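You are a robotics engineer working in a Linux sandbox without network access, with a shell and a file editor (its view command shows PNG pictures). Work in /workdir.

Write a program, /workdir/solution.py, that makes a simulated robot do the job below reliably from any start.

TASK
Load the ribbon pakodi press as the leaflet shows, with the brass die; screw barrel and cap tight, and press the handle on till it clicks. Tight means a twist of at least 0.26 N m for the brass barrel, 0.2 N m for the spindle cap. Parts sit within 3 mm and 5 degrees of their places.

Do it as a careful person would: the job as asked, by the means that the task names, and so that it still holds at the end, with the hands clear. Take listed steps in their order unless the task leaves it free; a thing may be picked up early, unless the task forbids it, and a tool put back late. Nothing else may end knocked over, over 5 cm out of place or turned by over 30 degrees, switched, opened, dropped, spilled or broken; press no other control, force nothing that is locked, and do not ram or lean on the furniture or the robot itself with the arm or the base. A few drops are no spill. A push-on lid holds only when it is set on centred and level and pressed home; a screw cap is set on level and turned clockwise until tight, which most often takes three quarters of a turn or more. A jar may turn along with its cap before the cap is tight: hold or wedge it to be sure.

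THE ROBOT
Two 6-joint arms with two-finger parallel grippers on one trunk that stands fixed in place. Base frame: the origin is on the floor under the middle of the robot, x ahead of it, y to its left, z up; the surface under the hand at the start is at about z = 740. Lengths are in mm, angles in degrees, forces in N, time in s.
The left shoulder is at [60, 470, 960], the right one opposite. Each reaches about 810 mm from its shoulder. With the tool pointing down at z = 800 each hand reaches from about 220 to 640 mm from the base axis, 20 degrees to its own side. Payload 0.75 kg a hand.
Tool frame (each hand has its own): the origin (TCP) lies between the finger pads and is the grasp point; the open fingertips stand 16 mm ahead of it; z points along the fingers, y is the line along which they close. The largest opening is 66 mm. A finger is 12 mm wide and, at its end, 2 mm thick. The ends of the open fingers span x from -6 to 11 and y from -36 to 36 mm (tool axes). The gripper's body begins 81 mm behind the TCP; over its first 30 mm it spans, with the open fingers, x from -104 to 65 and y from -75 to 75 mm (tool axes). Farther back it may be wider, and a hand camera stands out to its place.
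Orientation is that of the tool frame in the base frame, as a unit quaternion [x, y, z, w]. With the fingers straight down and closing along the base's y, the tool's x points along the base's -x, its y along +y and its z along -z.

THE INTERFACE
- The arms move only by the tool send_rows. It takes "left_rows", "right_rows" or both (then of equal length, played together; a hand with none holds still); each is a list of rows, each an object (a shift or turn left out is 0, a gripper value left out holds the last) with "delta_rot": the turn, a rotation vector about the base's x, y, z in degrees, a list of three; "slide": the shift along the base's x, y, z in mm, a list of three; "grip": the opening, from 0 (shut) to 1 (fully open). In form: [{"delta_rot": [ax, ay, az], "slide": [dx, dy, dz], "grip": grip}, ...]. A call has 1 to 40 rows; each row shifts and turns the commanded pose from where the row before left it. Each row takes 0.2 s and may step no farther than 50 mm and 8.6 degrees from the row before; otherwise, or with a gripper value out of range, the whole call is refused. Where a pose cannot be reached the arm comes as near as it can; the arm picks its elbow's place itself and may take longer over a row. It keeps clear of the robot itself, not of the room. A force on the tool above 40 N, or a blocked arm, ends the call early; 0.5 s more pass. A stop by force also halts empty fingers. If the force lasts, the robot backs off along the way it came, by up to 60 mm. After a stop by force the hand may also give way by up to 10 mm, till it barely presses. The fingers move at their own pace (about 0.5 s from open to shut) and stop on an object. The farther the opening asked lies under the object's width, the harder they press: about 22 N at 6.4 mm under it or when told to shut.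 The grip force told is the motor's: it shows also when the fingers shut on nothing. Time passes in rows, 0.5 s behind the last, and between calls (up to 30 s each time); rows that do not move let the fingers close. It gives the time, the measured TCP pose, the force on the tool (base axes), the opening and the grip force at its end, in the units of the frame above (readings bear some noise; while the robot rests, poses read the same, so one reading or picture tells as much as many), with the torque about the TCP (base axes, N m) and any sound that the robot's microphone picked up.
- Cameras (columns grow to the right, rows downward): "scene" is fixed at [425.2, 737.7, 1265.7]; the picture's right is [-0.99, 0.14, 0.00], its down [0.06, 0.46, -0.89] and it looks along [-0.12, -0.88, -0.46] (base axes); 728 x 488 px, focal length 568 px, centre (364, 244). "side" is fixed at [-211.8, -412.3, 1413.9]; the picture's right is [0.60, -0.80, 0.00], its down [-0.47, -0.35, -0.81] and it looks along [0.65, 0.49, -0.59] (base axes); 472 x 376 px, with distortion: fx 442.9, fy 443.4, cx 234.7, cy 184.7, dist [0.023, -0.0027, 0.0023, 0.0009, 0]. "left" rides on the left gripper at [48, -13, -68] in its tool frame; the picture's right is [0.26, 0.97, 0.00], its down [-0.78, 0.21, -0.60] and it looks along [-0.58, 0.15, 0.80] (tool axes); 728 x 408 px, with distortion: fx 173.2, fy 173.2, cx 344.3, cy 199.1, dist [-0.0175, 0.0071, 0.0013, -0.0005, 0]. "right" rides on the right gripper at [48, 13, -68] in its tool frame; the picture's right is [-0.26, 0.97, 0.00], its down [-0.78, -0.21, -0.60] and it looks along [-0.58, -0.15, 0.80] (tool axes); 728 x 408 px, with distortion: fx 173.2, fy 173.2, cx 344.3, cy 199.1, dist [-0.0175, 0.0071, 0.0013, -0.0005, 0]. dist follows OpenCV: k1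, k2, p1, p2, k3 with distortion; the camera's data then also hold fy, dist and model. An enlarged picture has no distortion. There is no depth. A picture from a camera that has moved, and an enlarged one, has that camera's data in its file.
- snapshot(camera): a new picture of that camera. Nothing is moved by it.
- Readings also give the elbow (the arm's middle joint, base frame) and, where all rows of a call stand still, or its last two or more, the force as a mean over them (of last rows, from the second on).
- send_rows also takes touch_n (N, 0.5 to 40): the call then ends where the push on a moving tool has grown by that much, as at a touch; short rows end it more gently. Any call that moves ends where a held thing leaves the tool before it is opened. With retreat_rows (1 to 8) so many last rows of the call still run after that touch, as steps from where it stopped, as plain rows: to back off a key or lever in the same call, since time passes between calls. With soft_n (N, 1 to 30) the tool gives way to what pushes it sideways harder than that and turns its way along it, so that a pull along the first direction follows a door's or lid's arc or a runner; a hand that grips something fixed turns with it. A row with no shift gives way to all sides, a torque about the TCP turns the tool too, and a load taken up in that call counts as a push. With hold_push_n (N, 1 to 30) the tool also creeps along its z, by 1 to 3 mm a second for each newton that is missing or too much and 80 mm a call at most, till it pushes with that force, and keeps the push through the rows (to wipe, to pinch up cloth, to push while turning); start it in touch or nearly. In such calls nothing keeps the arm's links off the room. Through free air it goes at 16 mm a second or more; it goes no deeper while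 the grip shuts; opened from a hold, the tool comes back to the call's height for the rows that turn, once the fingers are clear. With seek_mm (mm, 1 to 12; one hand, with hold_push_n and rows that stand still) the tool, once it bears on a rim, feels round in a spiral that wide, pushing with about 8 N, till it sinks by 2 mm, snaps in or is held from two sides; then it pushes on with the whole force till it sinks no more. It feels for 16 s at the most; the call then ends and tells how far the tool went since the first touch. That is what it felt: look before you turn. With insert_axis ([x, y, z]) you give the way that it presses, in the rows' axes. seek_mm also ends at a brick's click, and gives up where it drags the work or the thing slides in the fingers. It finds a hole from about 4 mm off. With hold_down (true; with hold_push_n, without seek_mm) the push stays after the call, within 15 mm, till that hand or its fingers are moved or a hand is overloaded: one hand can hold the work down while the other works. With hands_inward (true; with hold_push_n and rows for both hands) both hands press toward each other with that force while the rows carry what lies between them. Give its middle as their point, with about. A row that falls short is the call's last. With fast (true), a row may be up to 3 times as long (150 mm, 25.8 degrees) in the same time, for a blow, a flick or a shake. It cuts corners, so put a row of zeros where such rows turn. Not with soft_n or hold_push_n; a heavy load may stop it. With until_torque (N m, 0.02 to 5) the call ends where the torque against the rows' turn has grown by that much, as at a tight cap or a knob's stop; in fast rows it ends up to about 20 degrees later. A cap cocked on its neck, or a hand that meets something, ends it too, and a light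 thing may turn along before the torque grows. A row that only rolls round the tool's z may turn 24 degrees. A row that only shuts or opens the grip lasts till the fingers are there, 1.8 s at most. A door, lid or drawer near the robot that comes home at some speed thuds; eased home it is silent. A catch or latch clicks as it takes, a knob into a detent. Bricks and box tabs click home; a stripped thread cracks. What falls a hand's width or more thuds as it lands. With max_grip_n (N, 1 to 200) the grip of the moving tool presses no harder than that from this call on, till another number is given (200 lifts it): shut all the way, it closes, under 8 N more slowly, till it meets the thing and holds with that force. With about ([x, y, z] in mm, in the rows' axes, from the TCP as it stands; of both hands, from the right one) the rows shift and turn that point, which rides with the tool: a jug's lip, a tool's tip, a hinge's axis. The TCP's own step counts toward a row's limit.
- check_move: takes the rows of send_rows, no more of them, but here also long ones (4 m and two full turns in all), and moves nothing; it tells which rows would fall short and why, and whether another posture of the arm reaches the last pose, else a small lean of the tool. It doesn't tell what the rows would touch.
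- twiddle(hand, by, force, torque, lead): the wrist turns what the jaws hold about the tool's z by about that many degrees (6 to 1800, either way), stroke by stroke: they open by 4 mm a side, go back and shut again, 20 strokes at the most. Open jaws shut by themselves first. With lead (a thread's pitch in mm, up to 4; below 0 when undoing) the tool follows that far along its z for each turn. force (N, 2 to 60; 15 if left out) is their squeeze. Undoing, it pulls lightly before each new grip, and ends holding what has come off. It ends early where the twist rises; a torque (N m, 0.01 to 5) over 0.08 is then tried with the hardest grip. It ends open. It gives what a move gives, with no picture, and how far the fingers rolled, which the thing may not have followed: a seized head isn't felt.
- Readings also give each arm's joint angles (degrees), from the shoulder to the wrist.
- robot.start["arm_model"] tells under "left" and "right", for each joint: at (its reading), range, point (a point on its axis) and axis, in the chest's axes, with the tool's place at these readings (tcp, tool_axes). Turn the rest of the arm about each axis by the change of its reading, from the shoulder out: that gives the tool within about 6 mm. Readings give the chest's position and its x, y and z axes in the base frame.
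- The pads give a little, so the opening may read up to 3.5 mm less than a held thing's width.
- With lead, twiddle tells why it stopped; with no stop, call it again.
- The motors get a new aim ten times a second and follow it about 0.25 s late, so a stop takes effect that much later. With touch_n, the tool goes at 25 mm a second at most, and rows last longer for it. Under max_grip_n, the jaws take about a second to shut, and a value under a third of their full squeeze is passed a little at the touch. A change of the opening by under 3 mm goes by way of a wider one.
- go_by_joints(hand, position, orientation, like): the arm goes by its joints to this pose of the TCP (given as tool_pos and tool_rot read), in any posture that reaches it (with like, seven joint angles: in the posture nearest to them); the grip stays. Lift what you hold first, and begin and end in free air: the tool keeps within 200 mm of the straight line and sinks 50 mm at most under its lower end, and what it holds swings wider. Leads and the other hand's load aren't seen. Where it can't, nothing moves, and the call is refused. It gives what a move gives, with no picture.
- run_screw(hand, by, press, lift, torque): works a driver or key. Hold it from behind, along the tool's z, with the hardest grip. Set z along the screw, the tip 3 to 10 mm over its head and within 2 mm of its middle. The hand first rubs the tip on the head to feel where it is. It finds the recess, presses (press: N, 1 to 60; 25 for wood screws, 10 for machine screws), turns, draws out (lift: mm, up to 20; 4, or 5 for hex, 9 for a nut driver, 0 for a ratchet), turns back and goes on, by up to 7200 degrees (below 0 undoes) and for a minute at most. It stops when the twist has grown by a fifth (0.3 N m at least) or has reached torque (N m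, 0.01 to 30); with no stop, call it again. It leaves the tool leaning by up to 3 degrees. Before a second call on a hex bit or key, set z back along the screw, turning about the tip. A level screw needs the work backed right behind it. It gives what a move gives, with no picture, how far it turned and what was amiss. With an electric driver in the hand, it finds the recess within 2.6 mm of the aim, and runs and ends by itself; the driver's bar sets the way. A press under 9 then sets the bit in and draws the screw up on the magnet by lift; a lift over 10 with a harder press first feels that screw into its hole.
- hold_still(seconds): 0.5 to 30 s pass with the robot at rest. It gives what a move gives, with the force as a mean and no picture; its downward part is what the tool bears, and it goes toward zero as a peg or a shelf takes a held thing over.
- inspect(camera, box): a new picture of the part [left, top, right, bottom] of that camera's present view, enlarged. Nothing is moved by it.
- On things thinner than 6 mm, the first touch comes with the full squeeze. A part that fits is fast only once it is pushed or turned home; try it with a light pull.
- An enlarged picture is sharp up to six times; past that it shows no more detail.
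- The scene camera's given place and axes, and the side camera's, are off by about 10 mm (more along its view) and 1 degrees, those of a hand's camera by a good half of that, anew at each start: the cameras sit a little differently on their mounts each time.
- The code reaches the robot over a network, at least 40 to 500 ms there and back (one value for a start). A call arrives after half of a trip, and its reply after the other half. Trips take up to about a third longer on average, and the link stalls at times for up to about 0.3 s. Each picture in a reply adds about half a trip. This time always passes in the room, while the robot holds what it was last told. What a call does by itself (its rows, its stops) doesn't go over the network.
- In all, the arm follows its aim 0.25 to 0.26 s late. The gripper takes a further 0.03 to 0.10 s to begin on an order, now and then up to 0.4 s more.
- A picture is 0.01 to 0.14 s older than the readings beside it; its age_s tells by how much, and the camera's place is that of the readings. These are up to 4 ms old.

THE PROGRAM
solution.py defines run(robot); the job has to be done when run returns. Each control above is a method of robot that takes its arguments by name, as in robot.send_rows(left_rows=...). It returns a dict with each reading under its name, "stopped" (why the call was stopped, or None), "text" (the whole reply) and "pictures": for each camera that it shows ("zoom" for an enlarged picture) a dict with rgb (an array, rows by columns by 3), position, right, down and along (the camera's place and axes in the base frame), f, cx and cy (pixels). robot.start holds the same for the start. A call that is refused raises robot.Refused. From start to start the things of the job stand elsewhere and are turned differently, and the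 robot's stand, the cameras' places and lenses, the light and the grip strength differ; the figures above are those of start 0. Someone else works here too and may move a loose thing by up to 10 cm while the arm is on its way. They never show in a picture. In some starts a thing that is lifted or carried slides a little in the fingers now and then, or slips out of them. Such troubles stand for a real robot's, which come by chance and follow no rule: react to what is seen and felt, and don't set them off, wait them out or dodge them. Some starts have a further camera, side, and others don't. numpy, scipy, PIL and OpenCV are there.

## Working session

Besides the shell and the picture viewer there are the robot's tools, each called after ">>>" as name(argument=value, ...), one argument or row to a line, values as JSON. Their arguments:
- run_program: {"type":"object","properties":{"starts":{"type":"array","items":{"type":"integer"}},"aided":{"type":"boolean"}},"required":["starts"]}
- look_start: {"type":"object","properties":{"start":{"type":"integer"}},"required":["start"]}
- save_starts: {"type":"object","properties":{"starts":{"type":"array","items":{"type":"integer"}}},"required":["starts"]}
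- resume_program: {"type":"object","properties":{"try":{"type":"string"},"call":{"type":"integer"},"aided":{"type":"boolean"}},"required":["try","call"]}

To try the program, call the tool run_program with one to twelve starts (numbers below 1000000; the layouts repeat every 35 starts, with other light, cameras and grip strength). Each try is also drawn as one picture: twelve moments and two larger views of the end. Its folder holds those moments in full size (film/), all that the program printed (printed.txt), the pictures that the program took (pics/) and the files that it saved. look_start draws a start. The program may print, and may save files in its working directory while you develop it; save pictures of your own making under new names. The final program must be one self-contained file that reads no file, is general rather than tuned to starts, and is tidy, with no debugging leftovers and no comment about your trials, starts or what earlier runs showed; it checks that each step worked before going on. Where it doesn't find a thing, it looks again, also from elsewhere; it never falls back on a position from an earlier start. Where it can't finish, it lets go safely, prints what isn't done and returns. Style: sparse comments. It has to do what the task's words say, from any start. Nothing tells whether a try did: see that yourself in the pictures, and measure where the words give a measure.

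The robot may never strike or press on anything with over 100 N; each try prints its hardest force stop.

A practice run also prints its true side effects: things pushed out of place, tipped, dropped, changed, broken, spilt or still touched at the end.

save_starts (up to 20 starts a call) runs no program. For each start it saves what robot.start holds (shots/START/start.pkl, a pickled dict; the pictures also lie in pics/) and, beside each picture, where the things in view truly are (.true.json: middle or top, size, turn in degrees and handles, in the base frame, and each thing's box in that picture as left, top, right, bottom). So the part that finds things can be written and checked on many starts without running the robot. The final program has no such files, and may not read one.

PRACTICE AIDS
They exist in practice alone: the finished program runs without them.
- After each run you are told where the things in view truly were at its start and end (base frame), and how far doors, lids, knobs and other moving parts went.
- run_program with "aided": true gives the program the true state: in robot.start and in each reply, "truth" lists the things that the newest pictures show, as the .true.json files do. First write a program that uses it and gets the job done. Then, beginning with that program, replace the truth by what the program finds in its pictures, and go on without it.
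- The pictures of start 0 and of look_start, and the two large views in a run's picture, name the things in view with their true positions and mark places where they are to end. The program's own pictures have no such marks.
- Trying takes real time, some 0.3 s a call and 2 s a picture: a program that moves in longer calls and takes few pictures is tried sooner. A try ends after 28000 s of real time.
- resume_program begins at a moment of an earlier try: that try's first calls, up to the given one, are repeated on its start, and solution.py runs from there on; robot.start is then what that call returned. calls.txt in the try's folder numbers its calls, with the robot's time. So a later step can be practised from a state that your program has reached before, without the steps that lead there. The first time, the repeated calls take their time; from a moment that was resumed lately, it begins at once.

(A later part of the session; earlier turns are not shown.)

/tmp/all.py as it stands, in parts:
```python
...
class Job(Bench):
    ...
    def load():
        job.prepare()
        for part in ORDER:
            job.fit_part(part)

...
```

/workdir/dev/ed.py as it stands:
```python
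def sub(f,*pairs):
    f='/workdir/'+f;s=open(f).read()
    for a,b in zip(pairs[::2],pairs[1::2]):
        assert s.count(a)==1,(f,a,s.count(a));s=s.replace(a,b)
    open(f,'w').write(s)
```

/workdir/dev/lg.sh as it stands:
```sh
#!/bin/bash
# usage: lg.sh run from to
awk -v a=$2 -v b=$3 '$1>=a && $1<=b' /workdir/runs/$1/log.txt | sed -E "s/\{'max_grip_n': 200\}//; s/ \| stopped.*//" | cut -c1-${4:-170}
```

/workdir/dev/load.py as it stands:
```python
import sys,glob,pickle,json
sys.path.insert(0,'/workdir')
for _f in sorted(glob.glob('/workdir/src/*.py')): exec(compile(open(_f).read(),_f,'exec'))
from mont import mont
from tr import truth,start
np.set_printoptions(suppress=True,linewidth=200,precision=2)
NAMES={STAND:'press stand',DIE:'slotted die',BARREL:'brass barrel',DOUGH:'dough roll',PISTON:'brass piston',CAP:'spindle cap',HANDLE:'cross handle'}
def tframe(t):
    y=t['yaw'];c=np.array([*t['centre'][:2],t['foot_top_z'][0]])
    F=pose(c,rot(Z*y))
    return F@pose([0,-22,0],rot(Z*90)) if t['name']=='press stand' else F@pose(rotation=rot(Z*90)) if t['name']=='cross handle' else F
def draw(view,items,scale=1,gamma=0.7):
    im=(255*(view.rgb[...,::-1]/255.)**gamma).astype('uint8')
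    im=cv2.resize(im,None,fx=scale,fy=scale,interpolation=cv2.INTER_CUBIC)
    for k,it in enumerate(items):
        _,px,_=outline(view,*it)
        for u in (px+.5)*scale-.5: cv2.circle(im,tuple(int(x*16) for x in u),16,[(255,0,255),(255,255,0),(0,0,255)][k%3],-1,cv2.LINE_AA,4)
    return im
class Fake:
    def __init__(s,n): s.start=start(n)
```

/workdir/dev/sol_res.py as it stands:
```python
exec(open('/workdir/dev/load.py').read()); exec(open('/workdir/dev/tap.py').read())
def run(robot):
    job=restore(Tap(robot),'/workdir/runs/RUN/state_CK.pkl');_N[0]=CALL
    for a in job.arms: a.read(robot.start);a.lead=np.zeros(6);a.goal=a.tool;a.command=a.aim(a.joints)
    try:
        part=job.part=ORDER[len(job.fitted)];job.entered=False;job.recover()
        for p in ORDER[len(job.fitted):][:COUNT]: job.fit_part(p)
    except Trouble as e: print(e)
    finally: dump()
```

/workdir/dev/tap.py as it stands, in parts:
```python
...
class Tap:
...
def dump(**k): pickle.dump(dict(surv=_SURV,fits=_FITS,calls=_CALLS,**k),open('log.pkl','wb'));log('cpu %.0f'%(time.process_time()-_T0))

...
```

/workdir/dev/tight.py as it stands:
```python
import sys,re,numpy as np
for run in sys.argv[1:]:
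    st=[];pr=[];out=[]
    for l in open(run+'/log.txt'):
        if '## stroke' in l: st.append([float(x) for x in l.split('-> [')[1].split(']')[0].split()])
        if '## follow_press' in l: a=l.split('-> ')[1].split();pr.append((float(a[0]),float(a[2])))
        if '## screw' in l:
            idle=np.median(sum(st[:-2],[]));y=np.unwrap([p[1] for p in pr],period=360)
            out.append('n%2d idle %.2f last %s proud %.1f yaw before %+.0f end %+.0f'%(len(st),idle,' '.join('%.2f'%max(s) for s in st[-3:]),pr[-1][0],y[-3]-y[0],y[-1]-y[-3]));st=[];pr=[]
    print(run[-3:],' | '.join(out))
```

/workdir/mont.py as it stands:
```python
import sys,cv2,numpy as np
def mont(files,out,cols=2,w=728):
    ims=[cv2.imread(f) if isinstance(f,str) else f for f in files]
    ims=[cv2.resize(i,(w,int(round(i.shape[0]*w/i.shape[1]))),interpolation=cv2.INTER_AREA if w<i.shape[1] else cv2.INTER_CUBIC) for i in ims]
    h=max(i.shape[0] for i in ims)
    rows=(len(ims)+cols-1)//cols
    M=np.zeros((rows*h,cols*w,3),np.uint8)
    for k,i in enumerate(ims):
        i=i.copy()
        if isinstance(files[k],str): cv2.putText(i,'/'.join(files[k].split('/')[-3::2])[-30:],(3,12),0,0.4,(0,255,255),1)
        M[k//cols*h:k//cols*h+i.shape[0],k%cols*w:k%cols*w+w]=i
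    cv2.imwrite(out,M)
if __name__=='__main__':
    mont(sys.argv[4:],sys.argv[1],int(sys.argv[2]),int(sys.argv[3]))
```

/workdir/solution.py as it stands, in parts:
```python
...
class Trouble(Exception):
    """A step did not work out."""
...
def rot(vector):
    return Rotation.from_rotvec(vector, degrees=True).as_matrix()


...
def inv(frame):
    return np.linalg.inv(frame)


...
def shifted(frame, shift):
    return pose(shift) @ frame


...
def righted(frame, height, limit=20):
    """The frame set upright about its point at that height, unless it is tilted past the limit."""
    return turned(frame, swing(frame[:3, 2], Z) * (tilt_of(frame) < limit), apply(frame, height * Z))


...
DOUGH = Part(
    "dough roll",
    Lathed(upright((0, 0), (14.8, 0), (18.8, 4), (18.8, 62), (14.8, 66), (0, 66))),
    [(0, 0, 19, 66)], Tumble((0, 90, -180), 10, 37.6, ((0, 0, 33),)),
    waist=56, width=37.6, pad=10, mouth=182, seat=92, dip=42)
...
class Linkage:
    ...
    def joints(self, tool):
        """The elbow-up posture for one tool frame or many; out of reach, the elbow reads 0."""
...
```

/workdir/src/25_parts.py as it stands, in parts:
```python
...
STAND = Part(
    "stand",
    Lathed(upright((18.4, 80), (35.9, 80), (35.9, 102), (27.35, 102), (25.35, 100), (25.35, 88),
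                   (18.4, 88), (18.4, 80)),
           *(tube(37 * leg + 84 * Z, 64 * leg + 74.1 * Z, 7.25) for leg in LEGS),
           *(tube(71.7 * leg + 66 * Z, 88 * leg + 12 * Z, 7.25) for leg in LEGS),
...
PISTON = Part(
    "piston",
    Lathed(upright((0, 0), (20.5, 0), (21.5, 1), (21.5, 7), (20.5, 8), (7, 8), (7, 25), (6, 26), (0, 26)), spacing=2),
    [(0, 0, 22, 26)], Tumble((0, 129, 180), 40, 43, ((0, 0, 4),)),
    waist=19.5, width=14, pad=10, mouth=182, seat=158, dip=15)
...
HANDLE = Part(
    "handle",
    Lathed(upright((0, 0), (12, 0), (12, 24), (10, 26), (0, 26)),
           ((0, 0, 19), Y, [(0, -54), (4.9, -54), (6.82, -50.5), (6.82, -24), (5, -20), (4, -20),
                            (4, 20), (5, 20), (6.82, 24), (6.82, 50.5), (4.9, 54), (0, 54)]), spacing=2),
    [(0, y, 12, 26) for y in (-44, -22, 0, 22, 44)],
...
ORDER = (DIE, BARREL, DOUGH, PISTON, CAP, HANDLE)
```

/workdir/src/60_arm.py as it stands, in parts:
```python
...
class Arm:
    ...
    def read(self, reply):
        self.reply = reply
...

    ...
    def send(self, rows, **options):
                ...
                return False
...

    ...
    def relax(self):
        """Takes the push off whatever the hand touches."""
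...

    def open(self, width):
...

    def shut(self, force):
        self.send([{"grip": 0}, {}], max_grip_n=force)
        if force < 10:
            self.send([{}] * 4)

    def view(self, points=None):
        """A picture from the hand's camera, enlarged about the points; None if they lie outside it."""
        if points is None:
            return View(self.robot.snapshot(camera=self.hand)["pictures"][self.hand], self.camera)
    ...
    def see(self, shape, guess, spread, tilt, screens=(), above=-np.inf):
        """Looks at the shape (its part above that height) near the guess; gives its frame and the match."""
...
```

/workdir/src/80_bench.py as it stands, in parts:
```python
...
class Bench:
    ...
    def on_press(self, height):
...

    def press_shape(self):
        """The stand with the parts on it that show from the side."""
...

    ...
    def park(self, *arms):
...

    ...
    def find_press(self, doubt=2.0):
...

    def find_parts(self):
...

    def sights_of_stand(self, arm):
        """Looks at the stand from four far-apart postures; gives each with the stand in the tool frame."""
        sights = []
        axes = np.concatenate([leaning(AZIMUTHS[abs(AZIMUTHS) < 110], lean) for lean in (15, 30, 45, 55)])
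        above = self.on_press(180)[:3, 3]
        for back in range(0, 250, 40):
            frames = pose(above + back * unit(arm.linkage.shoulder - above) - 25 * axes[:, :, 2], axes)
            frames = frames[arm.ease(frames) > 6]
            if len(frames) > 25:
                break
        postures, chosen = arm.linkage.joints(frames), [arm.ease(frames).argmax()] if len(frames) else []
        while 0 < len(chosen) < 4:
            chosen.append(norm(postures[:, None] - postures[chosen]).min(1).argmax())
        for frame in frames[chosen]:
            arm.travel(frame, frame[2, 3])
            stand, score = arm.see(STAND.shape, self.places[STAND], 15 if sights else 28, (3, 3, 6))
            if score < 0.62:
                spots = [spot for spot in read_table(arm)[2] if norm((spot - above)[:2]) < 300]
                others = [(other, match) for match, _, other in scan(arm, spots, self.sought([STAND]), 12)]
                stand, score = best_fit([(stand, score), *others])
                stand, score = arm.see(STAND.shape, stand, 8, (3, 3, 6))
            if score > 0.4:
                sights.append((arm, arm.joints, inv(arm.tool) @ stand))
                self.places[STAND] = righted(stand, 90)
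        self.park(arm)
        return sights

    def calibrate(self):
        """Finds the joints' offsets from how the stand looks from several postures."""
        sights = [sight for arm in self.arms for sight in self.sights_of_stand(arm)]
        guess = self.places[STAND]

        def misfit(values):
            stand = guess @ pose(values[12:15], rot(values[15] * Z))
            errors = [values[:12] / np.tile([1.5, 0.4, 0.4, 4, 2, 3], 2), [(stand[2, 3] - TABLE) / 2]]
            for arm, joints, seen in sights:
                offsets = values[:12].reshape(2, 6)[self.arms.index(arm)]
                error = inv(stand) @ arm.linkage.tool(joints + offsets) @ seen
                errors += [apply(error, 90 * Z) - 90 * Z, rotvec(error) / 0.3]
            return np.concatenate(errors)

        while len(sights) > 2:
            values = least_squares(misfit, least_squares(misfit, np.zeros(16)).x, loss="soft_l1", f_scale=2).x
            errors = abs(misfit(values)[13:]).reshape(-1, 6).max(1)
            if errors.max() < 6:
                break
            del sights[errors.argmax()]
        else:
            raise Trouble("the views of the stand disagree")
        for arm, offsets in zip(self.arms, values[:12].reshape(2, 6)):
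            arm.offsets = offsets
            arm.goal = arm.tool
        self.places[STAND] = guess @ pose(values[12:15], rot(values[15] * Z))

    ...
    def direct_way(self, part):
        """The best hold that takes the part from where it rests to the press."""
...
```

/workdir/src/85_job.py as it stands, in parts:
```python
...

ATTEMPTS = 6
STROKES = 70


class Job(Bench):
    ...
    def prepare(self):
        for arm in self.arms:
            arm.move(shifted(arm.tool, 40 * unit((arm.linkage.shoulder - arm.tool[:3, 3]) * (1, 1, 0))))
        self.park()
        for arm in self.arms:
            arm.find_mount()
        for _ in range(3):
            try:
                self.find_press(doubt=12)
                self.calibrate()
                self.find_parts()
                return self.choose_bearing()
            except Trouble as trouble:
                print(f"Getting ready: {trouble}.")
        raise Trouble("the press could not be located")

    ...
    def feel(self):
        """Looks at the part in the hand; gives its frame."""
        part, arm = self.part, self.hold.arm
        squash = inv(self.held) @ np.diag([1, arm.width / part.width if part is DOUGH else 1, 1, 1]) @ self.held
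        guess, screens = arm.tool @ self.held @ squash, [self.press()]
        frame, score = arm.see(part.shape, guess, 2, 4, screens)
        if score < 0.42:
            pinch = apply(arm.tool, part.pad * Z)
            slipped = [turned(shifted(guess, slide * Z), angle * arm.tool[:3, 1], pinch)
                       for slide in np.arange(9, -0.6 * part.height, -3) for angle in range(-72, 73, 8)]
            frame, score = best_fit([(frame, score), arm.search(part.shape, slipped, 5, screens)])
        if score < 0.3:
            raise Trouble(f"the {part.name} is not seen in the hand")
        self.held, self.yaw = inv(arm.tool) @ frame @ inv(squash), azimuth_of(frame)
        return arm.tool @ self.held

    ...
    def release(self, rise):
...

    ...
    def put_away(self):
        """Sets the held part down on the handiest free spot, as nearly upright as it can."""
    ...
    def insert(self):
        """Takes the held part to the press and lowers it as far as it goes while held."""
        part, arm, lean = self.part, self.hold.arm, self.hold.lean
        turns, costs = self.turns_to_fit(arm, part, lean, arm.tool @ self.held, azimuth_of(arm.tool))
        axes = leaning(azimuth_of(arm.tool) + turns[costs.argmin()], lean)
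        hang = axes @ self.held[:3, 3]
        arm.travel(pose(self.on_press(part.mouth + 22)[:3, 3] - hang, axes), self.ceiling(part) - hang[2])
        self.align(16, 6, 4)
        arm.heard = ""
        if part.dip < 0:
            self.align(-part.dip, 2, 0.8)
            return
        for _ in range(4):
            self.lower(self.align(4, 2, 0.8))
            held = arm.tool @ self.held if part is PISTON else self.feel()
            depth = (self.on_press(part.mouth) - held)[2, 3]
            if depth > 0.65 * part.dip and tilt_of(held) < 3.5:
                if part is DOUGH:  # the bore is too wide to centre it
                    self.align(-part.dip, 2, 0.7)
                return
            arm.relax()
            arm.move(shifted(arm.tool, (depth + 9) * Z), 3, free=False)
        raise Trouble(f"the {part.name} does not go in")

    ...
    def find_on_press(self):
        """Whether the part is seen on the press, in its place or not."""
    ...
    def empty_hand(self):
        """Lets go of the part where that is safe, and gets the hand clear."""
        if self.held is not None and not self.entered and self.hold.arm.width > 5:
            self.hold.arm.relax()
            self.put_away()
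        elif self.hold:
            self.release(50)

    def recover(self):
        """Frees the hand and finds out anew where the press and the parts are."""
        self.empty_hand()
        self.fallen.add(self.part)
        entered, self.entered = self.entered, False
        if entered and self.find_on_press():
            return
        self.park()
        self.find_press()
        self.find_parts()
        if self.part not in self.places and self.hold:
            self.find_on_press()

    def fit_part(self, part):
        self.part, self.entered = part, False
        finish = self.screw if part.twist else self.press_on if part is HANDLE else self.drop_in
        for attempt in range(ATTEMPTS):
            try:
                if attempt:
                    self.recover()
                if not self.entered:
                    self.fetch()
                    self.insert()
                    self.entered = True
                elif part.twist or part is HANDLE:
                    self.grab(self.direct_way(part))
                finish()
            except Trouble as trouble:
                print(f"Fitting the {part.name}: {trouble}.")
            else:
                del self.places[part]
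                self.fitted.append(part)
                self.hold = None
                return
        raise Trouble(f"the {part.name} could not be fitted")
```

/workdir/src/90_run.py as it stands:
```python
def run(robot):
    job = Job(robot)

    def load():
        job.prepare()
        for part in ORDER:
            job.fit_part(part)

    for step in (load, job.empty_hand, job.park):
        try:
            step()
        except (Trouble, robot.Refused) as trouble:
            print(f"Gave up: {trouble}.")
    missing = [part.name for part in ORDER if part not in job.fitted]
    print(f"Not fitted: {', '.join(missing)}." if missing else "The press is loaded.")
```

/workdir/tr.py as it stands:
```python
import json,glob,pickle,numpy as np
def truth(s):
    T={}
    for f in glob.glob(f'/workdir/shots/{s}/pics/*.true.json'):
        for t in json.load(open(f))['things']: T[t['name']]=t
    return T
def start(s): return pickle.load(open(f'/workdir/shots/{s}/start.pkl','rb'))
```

```bash
cd /workdir; python3 - <<'EOF'
exec(open('dev/ed.py').read())
sub('src/80_bench.py',
'''    def sights_of_stand(self, arm):
        """Looks at the stand from four far-apart postures; gives each with the stand in the tool frame."""
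        sights = []
''','''    def sights_of_stand(self, arm, count):
        """Looks at the stand from so many far-apart postures; gives each with the stand in the tool frame."""
        sights, shape = [], self.press_shape()
''',
'above = self.on_press(180)[:3, 3]','above = self.on_press(shape.points[:, 2].max() + 78)[:3, 3]',
'while 0 < len(chosen) < 4:','while 0 < len(chosen) < count:',
'arm.see(STAND.shape, self.places[STAND], 15 if','arm.see(shape, self.places[STAND], 15 if',
'arm.see(STAND.shape, stand, 8,','arm.see(shape, stand, 8,',
'''        """Finds the joints' offsets from how the stand looks from several postures."""
        sights = [sight for arm in self.arms for sight in self.sights_of_stand(arm)]
        guess = self.places[STAND]
''','''        """Finds the joints' offsets from how the stand looks from several postures.
        One arm takes both the first look and the last; these agree only if the stand has stayed put."""
        left, right = self.arms
        sights = self.sights_of_stand(left, 4) + self.sights_of_stand(right, 4) + self.sights_of_stand(left, 1)
        guess = self.places[STAND]
''',
'''        while len(sights) > 2:
            values''','''        while len(sights) > 2 and sights[0][0] is sights[-1][0]:
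            values''',
'del sights[errors.argmax()]','del sights[1 + errors[1:-1].argmax()]')
sub('src/85_job.py',
'''        for _ in range(3):
            try:
                self.find_press(doubt=12)''','''        for _ in range(4):
            try:
                self.find_press(doubt=12)''',
'''    def recover(self):
        """Frees the hand and finds out anew where the press and the parts are."""''',
'''    def recover(self, recalibrate):
        """Frees the hand and finds out anew where the press and the parts are."""''',
'''        if self.part not in self.places and self.hold:
            self.find_on_press()
''','''        if self.part not in self.places and self.hold:
            self.find_on_press()
        elif recalibrate:
            self.calibrate()
            self.find_parts()
''',
'self.recover()','self.recover(recalibrate=attempt % 3 == 0)',
'ATTEMPTS = 6','ATTEMPTS = 8')
EOF
cat > dev/sol_cal.py <<'EOF'
exec(open('/workdir/dev/load.py').read()); exec(open('/workdir/dev/tap.py').read())
def run(robot):
    job=Job(Tap(robot))
    try:
        job.prepare();print('prepared',*[a.offsets for a in job.arms])
        for p in ORDER:
            if p is PISTON:
                for a in job.arms: a.offsets=a.offsets+[4*a.side,0,0,0,0,0];a.goal=a.tool
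            if p is HANDLE: job.park();job.calibrate()
            job.fit_part(p)
            if p in (PISTON,HANDLE): print(p.name,*[a.offsets for a in job.arms])
        job.park()
    except Trouble as e: print(e)
    finally: dump()
EOF
sed -n '/def calibrate/,/def fitting_costs/p' src/80_bench.py
```

```text
    def calibrate(self):
        """Finds the joints' offsets from how the stand looks from several postures.
        One arm takes both the first look and the last; these agree only if the stand has stayed put."""
        left, right = self.arms
        sights = self.sights_of_stand(left, 4) + self.sights_of_stand(right, 4) + self.sights_of_stand(left, 1)
        guess = self.places[STAND]

        def misfit(values):
            stand = guess @ pose(values[12:15], rot(values[15] * Z))
            errors = [values[:12] / np.tile([1.5, 0.4, 0.4, 4, 2, 3], 2), [(stand[2, 3] - TABLE) / 2]]
            for arm, joints, seen in sights:
                offsets = values[:12].reshape(2, 6)[self.arms.index(arm)]
                error = inv(stand) @ arm.linkage.tool(joints + offsets) @ seen
                errors += [apply(error, 90 * Z) - 90 * Z, rotvec(error) / 0.3]
            return np.concatenate(errors)

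        while len(sights) > 2 and sights[0][0] is sights[-1][0]:
            values = least_squares(misfit, least_squares(misfit, np.zeros(16)).x, loss="soft_l1", f_scale=2).x
            errors = abs(misfit(values)[13:]).reshape(-1, 6).max(1)
            if errors.max() < 6:
                break
            del sights[1 + errors[1:-1].argmax()]
        else:
            raise Trouble("the views of the stand disagree")
        for arm, offsets in zip(self.arms, values[:12].reshape(2, 6)):
            arm.offsets = offsets
            arm.goal = arm.tool
        self.places[STAND] = guess @ pose(values[12:15], rot(values[15] * Z))

    def fitting_costs(self, arm, part, lean):
```

```bash
cd /workdir; cp dev/sol_cal.py solution.py
```

```text
(no output)
```

>>> run_program(
  starts=[263,259,269],
  aided=true,
)

```text
start 263: the program ran to its end; ended at 1630 s after 1465 calls; force stops 0; side effects: none; picture: runs/043_start263/film.png
truly, at the start (base frame, mm): press stand middle [514.0, -74.0, 791.0], turned -88.0 degrees; slotted die middle [376.0, 257.0, 768.0], turned -93.0 degrees; dough roll middle [463.0, 106.0, 773.0], turned -103.0 degrees; brass piston middle [622.0, -268.0, 753.0], turned 55.0 degrees; brass barrel middle [572.0, 103.0, 785.0], turned 165.0 degrees; spindle cap middle [346.0, -66.0, 792.0], turned 177.0 degrees; cross handle middle [402.0, -250.0, 753.0], turned -92.0 degrees; sev die middle [372.0, 171.0, 768.0], turned -93.0 degrees; die rest middle [374.0, 214.0, 753.0], turned -93.0 degrees; steel saucer middle [520.0, 260.0, 746.0], turned -90.0 degrees
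truly, at the end (base frame, mm): press stand middle [514.0, -74.0, 791.0], turned -89.0 degrees; slotted die middle [494.0, -75.0, 830.0], turned -89.0 degrees; dough roll middle [493.0, -73.0, 865.0], turned -177.0 degrees; brass piston middle [563.0, -199.0, 753.0], turned 56.0 degrees; brass barrel middle [492.0, -75.0, 877.0], turned 135.0 degrees; spindle cap middle [346.0, -66.0, 792.0], turned 177.0 degrees; cross handle middle [402.0, -250.0, 753.0], turned -92.0 degrees; leaflet middle [755.0, 36.0, 873.0], turned -93.0 degrees; die rest middle [374.0, 214.0, 753.0], turned -93.0 degrees; steel saucer middle [520.0, 260.0, 746.0], turned -90.0 degrees; sev die middle [372.0, 171.0, 768.0], turned -93.0 degrees
prepared [-2.05  0.46 -0.24  4.38 -0.62  0.04] [ 0.13  0.55 -0.48 -2.05  1.83  0.9 ]
Fitting the piston: the piston is not where it was.
Fitting the piston: the press is not where it was.
Fitting the piston: the press is not where it was.
Fitting the piston: the views of the stand disagree.
Fitting the piston: the press is not where it was.
Fitting the piston: the press is not where it was.
Fitting the piston: the piston is not where it was.
Fitting the piston: the piston is not where it was.
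the piston could not be fitted

start 259: the program ran to its end; ended at 2768 s after 2077 calls; force stops 0; side effects: none; picture: runs/043_start259/film.png
truly, at the start (base frame, mm): press stand middle [595.0, 1.0, 791.0], turned -82.0 degrees; slotted die middle [378.0, 252.0, 768.0], turned -83.0 degrees; dough roll middle [409.0, 340.0, 773.0], turned -57.0 degrees; brass piston middle [373.0, -16.0, 753.0], turned 161.0 degrees; brass barrel middle [514.0, 185.0, 785.0], turned 23.0 degrees; spindle cap middle [647.0, -212.0, 792.0], turned 175.0 degrees; cross handle middle [566.0, -334.0, 753.0], turned -126.0 degrees; sev die middle [388.0, 167.0, 768.0], turned -83.0 degrees; die rest middle [383.0, 209.0, 753.0], turned -83.0 degrees; steel saucer middle [570.0, 310.0, 746.0], turned -90.0 degrees
truly, at the end (base frame, mm): press stand middle [592.0, 0.0, 791.0], turned -84.0 degrees; slotted die middle [571.0, -2.0, 830.0], turned -144.0 degrees; dough roll middle [571.0, -3.0, 865.0], turned -152.0 degrees; brass piston middle [373.0, -16.0, 753.0], turned 161.0 degrees; brass barrel middle [571.0, -3.0, 877.0], turned 46.0 degrees; spindle cap middle [647.0, -212.0, 792.0], turned 175.0 degrees; cross handle middle [566.0, -334.0, 753.0], turned -126.0 degrees; sev die middle [388.0, 167.0, 768.0], turned -83.0 degrees; die rest middle [383.0, 209.0, 753.0], turned -83.0 degrees; steel saucer middle [570.0, 310.0, 746.0], turned -90.0 degrees
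prepared [-0.52 -0.05  0.23  0.74 -1.3  -5.16] [ 0.58  0.08 -0.01 -1.2  -0.79 -2.66]
Fitting the piston: the piston is not where it was.
Fitting the piston: the piston is not where it was.
Fitting the piston: the piston is not where it was.
Fitting the piston: the piston is not where it was.
Fitting the piston: the piston is not where it was.
Fitting the piston: the piston is not where it was.
Fitting the piston: the views of the stand disagree.
Fitting the piston: the piston is not where it was.
the piston could not be fitted

start 269: the program crashed; ended at 479 s after 378 calls; force stops 0; side effects: none; picture: runs/043_start269/film.png
truly, at the start (base frame, mm): press stand middle [277.0, 124.0, 791.0], turned -1.0 degrees; slotted die middle [285.0, 429.0, 768.0], turned -105.0 degrees; dough roll middle [475.0, 452.0, 773.0], turned 104.0 degrees; brass piston middle [443.0, -131.0, 753.0], turned -37.0 degrees; brass barrel middle [445.0, 221.0, 785.0], turned -23.0 degrees; spindle cap middle [442.0, 53.0, 792.0], turned -162.0 degrees; cross handle middle [267.0, -200.0, 753.0], turned 69.0 degrees; sev die middle [263.0, 346.0, 768.0], turned -105.0 degrees; die rest middle [274.0, 388.0, 753.0], turned -105.0 degrees; steel saucer middle [420.0, 410.0, 746.0], turned -90.0 degrees; leaflet middle [675.0, 124.0, 873.0], turned -103.0 degrees
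truly, at the end (base frame, mm): press stand middle [277.0, 124.0, 791.0], turned -4.0 degrees; slotted die middle [275.0, 103.0, 830.0], turned -123.0 degrees; dough roll middle [473.0, 455.0, 773.0], turned 110.0 degrees; brass piston middle [443.0, -131.0, 753.0], turned -37.0 degrees; brass barrel middle [275.0, 102.0, 877.0], turned -69.0 degrees; spindle cap middle [442.0, 53.0, 792.0], turned -162.0 degrees; cross handle middle [267.0, -200.0, 753.0], turned 69.0 degrees; leaflet middle [675.0, 124.0, 873.0], turned -103.0 degrees; sev die middle [263.0, 346.0, 768.0], turned -105.0 degrees
]
Fitting the dough roll: the left arm was stopped: stopped in row 7 (left hand): the held thing left the tool; the commanded pose is now the measured one.
Traceback (most recent call last):
  File "solution.py", line 10, in run
    job.fit_part(p)
    ~~~~~~~~~~~~^^^
  File "<string>", line 77, in g
  File "/workdir/src/85_job.py", line 377, in fit_part
    self.recover(recalibrate=attempt % 3 == 0)
    ~~~~~~~~~~~~^^^^^^^^^^^^^^^^^^^^^^^^^^^^^^
  File "<string>", line 77, in g
  File "/workdir/src/85_job.py", line 357, in recover
    self.empty_hand()
    ~~~~~~~~~~~~~~~^^
  File "/workdir/src/85_job.py", line 351, in empty_hand
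    self.put_away()
    ~~~~~~~~~~~~~^^
  File "<string>", line 77, in g
  File "/workdir/src/85_job.py", line 145, in put_away
    self.set_down(min(options, key=lambda option: option[0])[1], Z)
    ~~~~~~~~~~~~~^^^^^^^^^^^^^^^^^^^^^^^^^^^^^^^^^^^^^^^^^^^^^^^^^^
  File "<string>", line 77, in g
  File "/workdir/src/85_job.py", line 125, in set_down
    self.feel()
    ~~~~~~~~~^^
  File "/workdir/src/85_job.py", line 54, in feel
    frame, score = arm.see(part.shape, guess, 2, 4, screens)
                   ~~~~~~~^^^^^^^^^^^^^^^^^^^^^^^^^^^^^^^^^^
  File "/workdir/src/60_arm.py", line 159, in see
    return fit(view, shape, guess, spread, tilt, [*screens, (Fingers(self.width), self.tool)])
  File "<string>", line 32, in fit
  File "/workdir/src/40_fit.py", line 66, in fit
    tries = [refine(view, shape, guess, guess, spread, tilt, screens, (8, 4, 2.5))]
             ~~~~~~^^^^^^^^^^^^^^^^^^^^^^^^^^^^^^^^^^^^^^^^^^^^^^^^^^^^^^^^^^^^^^^
  File "/workdir/src/40_fit.py", line 49, in refine
    away = np.r_[middle - apply(guess @ inv(frame), middle), rotvec(frame @ inv(guess))]
                                                             ~~~~~~^^^^^^^^^^^^^^^^^^^^
  File "/workdir/src/10_base.py", line 43, in rotvec
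    return Rotation.from_matrix(matrix[..., :3, :3]).as_rotvec(degrees=True)
           ~~~~~~~~~~~~~~~~~~~~^^^^^^^^^^^^^^^^^^^^^
  File "scipy/spatial/transform/_rotation.pyx", line 1143, in scipy.spatial.transform._rotation.Rotation.from_matrix
ValueError: Non-positive determinant (left-handed or null coordinate frame) in rotation matrix 0: [[-2.46 23.22 -0.56]
 [ 8.59 -1.21  0.09]
 [ 0.11 -0.4   1.02]].
```

```bash
cd /workdir; cat src/*.py > solution.py; for r in runs/043*; do echo $r; grep "TRUE press\|calibrate\|TROUBLE" $r/log.txt | cut -c1-130; done; python3 dev/tight.py runs/043* | cut -c1-200
```

```text
runs/043_start259
104 ## calibrate [] -> None ['-0.5 -0.0 0.2 0.7 -1.3 -5.2', '0.6 0.1 -0.0 -1.2 -0.8 -2.7']
609 ## TROUBLE in pick the piston is not where it was
728 ## TROUBLE in pick the piston is not where it was
850 ## TROUBLE in pick the piston is not where it was
1117 ## calibrate [] -> None ['-1.1 0.0 -0.0 0.7 -0.9 -6.0', '2.5 -0.1 -0.2 -16.0 0.2 16.5']
1252 ## TROUBLE in pick the piston is not where it was
1430 ## TROUBLE in pick the piston is not where it was
1625 ## TROUBLE in pick the piston is not where it was
1888 ## TROUBLE in calibrate the views of the stand disagree
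2077 ## TROUBLE in pick the piston is not where it was
2077 ## TROUBLE in fit_part the piston could not be fitted
runs/043_start263
68 ## calibrate [] -> None ['-2.1 0.5 -0.2 4.4 -0.6 0.0', '0.1 0.5 -0.5 -2.0 1.8 0.9']
437 ## TROUBLE in pick the piston is not where it was
553 ## TROUBLE in insert the press is not where it was
678 ## TROUBLE in insert the press is not where it was
859 ## TROUBLE in calibrate the views of the stand disagree
977 ## TROUBLE in insert the press is not where it was
1110 ## TROUBLE in insert the press is not where it was
1302 ## calibrate [] -> None ['-2.4 0.3 0.3 4.3 -0.8 0.4', '2.2 0.2 0.1 -9.1 0.8 12.0']
1359 ## TROUBLE in pick the piston is not where it was
1465 ## TROUBLE in pick the piston is not where it was
1465 ## TROUBLE in fit_part the piston could not be fitted
runs/043_start269
84 ## calibrate [] -> None ['-1.1 0.5 -0.4 2.8 -0.1 0.4', '1.0 0.2 -0.5 -2.1 -0.7 -0.3']
375 ## TROUBLE in pick the left arm was stopped: stopped in row 7 (left hand): the held thing left the tool; the commanded pose is
259 n38 idle 0.09 last 0.13 0.48 0.52 proud -0.5 yaw before -2 end +0
263 n16 idle 0.12 last 0.17 0.55 0.66 proud -0.8 yaw before -1 end -1
269 n14 idle 0.12 last 0.16 0.67 0.61 proud 0.1 yaw before +0 end -2
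```

```bash
cd /workdir; dev/lg.sh 043_start269 372 380 170; echo; dev/lg.sh 043_start259 1040 1117 140 | grep "fit Lathed" ; echo; dev/lg.sh 043_start259 45 104 140 | grep "fit Lathed"
```

```text
372 l t464 n2 p 474.9 449.3 803.9 az 65.3 err -0.0 -0.1 -0.2 / -0.1 -0.2 0.3 F 6 -2 -3 M -0.05 0.04 0.05 w 60.1 0.1 
373 l t466 n2 p 474.5 448.5 803.8 az 65.0 err -0.4 -0.8 -0.1 / -0.1 -0.3 -0.0 F 3 -1 0 M 0.00 -0.02 -0.07 w 33.9 3.1 {'max_grip_n': 5}
374 l t468 n4 p 474.4 448.5 803.9 az 65.0 err -0.5 -0.8 -0.0 / -0.1 -0.3 -0.0 F 2 -1 -1 M 0.03 0.01 -0.02 w 32.4 4.1 
375 TEXT stopped in row 7 (left hand): the held thing left the tool; the commanded pose is now the measured one
375 l t470 n7 p 472.5 448.8 851.9 az 65.1 err -2.4 -0.5 -2.0 / -0.0 0.4 0.1 F 2 -0 0 M 0.06 0.09 0.09 w 15.7 0.0 
375 ## TROUBLE in pick the left arm was stopped: stopped in row 7 (left hand): the held thing left the tool; the commanded pose is now the measured one
376 l t478 n32 p 335.8 -62.2 879.2 az -25.6 err 0.7 -2.4 8.5 / -1.0 0.7 -0.6 F 1 -1 2 M 0.09 0.04 0.12 w 0.0 18.0 
377 l t478 n2 p 335.9 -57.2 855.9 az -25.0 err 0.8 2.7 0.2 / -0.4 0.4 -0.0 F -0 -2 3 M 0.10 0.07 0.14 w 0.0 17.9 
378 cpu 23

1041 fit Lathed 0.50 at 606.4 36.2 736.9 d 1.7 1.3 -0.2 tilt 0.6 -1.1 yaw 9.9
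1046 fit Lathed 0.56 at 603.8 28.4 738.0 d -0.9 -6.8 1.1 tilt -1.6 0.1 yaw 9.9
1052 fit Lathed 0.55 at 603.9 26.6 736.5 d 0.0 -1.8 -1.5 tilt -2.0 0.1 yaw 9.9
1054 fit Lathed 0.49 at 607.8 30.1 736.6 d 3.7 0.3 0.2 tilt -1.1 -1.2 yaw 9.9
1062 fit Lathed 0.48 at 607.8 29.0 735.3 d 0.0 -1.2 -1.4 tilt -1.4 -1.2 yaw 9.9
1064 fit Lathed 0.56 at 605.6 34.7 737.2 d -0.4 3.4 2.0 tilt 0.3 -0.4 yaw 9.7
1072 fit Lathed 0.56 at 605.5 34.7 737.1 d -0.1 0.1 -0.1 tilt 0.2 -0.5 yaw 9.7
1078 fit Lathed 0.53 at 605.1 -40.6 737.3 d 0.5 -75.0 0.2 tilt 0.0 -0.5 yaw 9.5
1081 fit Lathed 0.52 at 605.1 -41.1 737.9 d -0.1 -0.5 0.6 tilt -0.2 -0.3 yaw 9.6
1088 fit Lathed 0.57 at 606.0 -40.6 736.8 d 1.4 0.2 -1.1 tilt -0.2 -0.7 yaw 9.5
1091 fit Lathed 0.55 at 606.6 -40.4 736.4 d 0.6 0.2 -0.5 tilt -0.2 -0.9 yaw 9.5
1093 fit Lathed 0.56 at 604.8 -41.3 737.2 d -0.4 -1.2 0.8 tilt -0.6 -0.4 yaw 9.5
1097 fit Lathed 0.58 at 604.6 -41.6 736.9 d -0.3 -0.3 -0.3 tilt -0.6 -0.4 yaw 9.5
1101 fit Lathed 0.09 at 595.7 -16.8 776.3 d -8.2 23.8 39.5 tilt -1.9 -0.7 yaw 5.7
1115 fit Lathed 0.62 at 603.8 35.0 739.9 d 0.0 -0.2 0.3 tilt 0.2 -0.2 yaw 10.0

79 fit Lathed 0.64 at 583.9 -1.5 741.9 d 33.7 -9.4 1.9 tilt 0.2 -3.1 yaw 4.9
81 fit Lathed 0.69 at 572.6 20.1 736.2 d -6.4 21.9 -5.6 tilt 4.7 1.3 yaw 6.8
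84 fit Lathed 0.72 at 580.7 12.9 736.2 d 6.1 0.2 0.3 tilt 3.2 -1.4 yaw 5.4
86 fit Lathed 0.68 at 577.9 4.0 738.3 d -0.7 -3.9 2.3 tilt 1.1 -1.3 yaw 3.9
90 fit Lathed 0.64 at 574.0 -4.1 735.5 d -1.8 -6.3 -2.8 tilt 1.9 0.6 yaw 5.2
94 fit Lathed 0.68 at 566.1 -0.3 742.5 d -8.9 6.7 7.0 tilt 1.1 3.3 yaw 6.3
96 fit Lathed 0.72 at 567.9 -1.1 736.9 d -3.5 0.9 -5.4 tilt 1.9 2.3 yaw 5.1
98 fit Lathed 0.70 at 567.1 1.1 738.9 d -4.4 5.2 2.1 tilt 2.0 3.2 yaw 5.9
102 fit Lathed 0.66 at 581.1 6.5 737.7 d 9.1 8.5 -0.9 tilt 1.6 -1.9 yaw 4.7
```

```bash
cd /workdir; python3 - <<'EOF'
exec(open('dev/ed.py').read())
sub('src/80_bench.py',
'sights, shape = [], self.press_shape()','sights = []',
'above = self.on_press(shape.points[:, 2].max() + 78)[:3, 3]','above = self.on_press(180)[:3, 3]',
'arm.see(shape, self.places[STAND], 15 if','arm.see(STAND.shape, self.places[STAND], 15 if',
'arm.see(shape, stand, 8,','arm.see(STAND.shape, stand, 8,')
sub('src/85_job.py',
'def recover(self, recalibrate):','def recover(self):',
'''        elif recalibrate:
            self.calibrate()
            self.find_parts()
''','',
'self.recover(recalibrate=attempt % 3 == 0)','self.recover()',
'''        squash = inv(self.held) @ np.diag([1, arm.width / part.width if part is DOUGH else 1, 1, 1]) @ self.held
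''','''        if arm.width < EMPTY:
            raise Trouble(f"the {part.name} has slipped out")
        share = max(arm.width / part.width, 0.7) if part is DOUGH else 1
        squash = inv(self.held) @ np.diag([1, share, 1, 1]) @ self.held
''',
'''        if self.held is not None and not self.entered and self.hold.arm.width > 5:
            self.hold.arm.relax()
            self.put_away()
        elif self.hold:
            self.release(50)
''','''        if not self.hold:
            return
        arm = self.hold.arm
        arm.relax()
        arm.wait_for_fingers()
        if self.held is not None and not self.entered and arm.width > EMPTY:
            self.put_away()
        else:
            self.release(50)
''',
'STROKES = 70\n','STROKES = 70\nEMPTY = 1.5  # fingers that are shut farther than this hold nothing\n',
'''            except Trouble as trouble:
                print(f"Fitting''','''            except (Trouble, ValueError) as trouble:
                print(f"Fitting''')
sub('src/60_arm.py',
'''        if force < 10:
            self.send([{}] * 4)
''','''        if force < 10:
            self.wait_for_fingers()

    def wait_for_fingers(self):
        self.send([{}] * 4)
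''')
sub('src/90_run.py','(Trouble, robot.Refused)','(Trouble, ValueError, robot.Refused)')
EOF
ls runs/043_start269/state*; sed -e 's/RUN/043_start269/; s/CALL/375/; s/COUNT/4/' -e "s/CK/$(ls runs/043_start269/state* | sed 's/.*_//; s/.pkl//' | sort -n | tail -1)/" dev/sol_res.py > solution.py
python3 - <<'EOF'
s=open('/workdir/solution.py').read()
s=s.replace("job.entered=False;job.recover()","job.entered=False;job.hold=job.direct_way(part);job.held=inv(job.hold.tool)@job.places[part];print(part.name,job.hold.arm.hand,job.hold.arm.width);job.recover()").replace("job.fit_part(p)","job.fit_part(p)\n        job.park()")
open('/workdir/solution.py','w').write(s)
EOF
```

```text
runs/043_start269/state_121.pkl
runs/043_start269/state_161.pkl
runs/043_start269/state_357.pkl
```

>>> resume_program(
  try="043_start269",
  call=375,
)

```text
start 269: the program ran to its end; ended at 1180 s after 596 calls; force stops 0; side effects: none; picture: runs/044_start269/film.png
truly, at the start (base frame, mm): press stand middle [277.0, 124.0, 791.0], turned -1.0 degrees; slotted die middle [285.0, 429.0, 768.0], turned -105.0 degrees; dough roll middle [475.0, 452.0, 773.0], turned 104.0 degrees; brass piston middle [443.0, -131.0, 753.0], turned -37.0 degrees; brass barrel middle [445.0, 221.0, 785.0], turned -23.0 degrees; spindle cap middle [442.0, 53.0, 792.0], turned -162.0 degrees; cross handle middle [267.0, -200.0, 753.0], turned 69.0 degrees; sev die middle [263.0, 346.0, 768.0], turned -105.0 degrees; die rest middle [274.0, 388.0, 753.0], turned -105.0 degrees; steel saucer middle [420.0, 410.0, 746.0], turned -90.0 degrees; leaflet middle [675.0, 124.0, 873.0], turned -103.0 degrees
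truly, at the end (base frame, mm): press stand middle [277.0, 124.0, 791.0], turned -4.0 degrees; slotted die middle [276.0, 102.0, 830.0], turned -124.0 degrees; dough roll middle [276.0, 102.0, 865.0], turned -73.0 degrees; brass piston middle [276.0, 101.0, 911.0], turned 66.0 degrees; brass barrel middle [276.0, 102.0, 877.0], turned -69.0 degrees; spindle cap middle [276.0, 102.0, 962.0], turned 163.0 degrees; cross handle middle [276.0, 102.0, 1013.0], turned -127.0 degrees; steel saucer middle [420.0, 410.0, 746.0], turned -90.0 degrees; sev die middle [263.0, 346.0, 768.0], turned -105.0 degrees; die rest middle [274.0, 388.0, 753.0], turned -105.0 degrees
dough roll left 15.7
Fitting the piston: the piston has slipped out.
```

```bash
cd /workdir; cat > /tmp/t5.py <<'EOF'
exec(open('/workdir/dev/load.py').read())
rng=np.random.default_rng(0)
L=pickle.load(open('runs/043_start263/log.pkl','rb'))
F={}
for f in L['fits']:
    if f['name']=='Lathed' and f['n']<68: F[(round(f['cam'][0,3],1),round(f['cam'][1,3],1))]=f
F=list(F.values());print(len(F))
def go(ch):
    job=Job(Fake(0));l,r=job.arms
    S=[(a,a.linkage.joints(f['screens'][-1][2]),inv(f['screens'][-1][2])@ch(i,f['F'])) for i,(a,f) in enumerate(zip([l]*4+[r]*4+[l],F))]
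    job.places[STAND]=righted(ch(8,F[-1]['F']),90);it=iter([S[:4],S[4:8],S[8:]]);job.sights_of_stand=lambda a,c:next(it)
    try: job.calibrate()
    except Trouble: return None
    return np.r_[l.offsets,r.offsets]
base=go(lambda i,f:f);print(base)
for d in (10,20,53,100):
    res=[]
    for k in range(1,9):
        for _ in range(2):
            v=d*rot(rng.uniform(0,360)*Z)@X;res.append(go(lambda i,f:shifted(f,v*(i>=k))))
    ok=[abs(x-base).max() for x in res if x is not None];print('moved',d,'noticed',len(res)-len(ok),'of',len(res),np.round(ok,1))
print('one bad view',[np.round(abs(go(lambda i,f:shifted(f,30*X*(i==k)))-base).max(),1) for k in range(1,8)])
EOF
OMP_NUM_THREADS=1 timeout 560 python3 /tmp/t5.py; cat src/*.py > solution.py; python3 -m py_compile solution.py && echo ok; awk 'length>120' solution.py | wc -l; cp solution.py dev/final_v045.py
```

```text
9
[-2.05  0.46 -0.24  4.38 -0.62  0.04  0.13  0.55 -0.48 -2.05  1.83  0.9 ]
moved 10 noticed 0 of 16 [2.3 1.4 1.6 1.7 2.3 2.2 1.5 1.6 1.5 1.3 0.6 1.7 0.7 1.4 1.2 2.2]
moved 20 noticed 16 of 16 []
moved 53 noticed 16 of 16 []
moved 100 noticed 16 of 16 []
one bad view [np.float64(0.1), np.float64(0.1), np.float64(0.4), np.float64(0.1), np.float64(0.5), np.float64(0.1), np.float64(0.3)]
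ok
0
```

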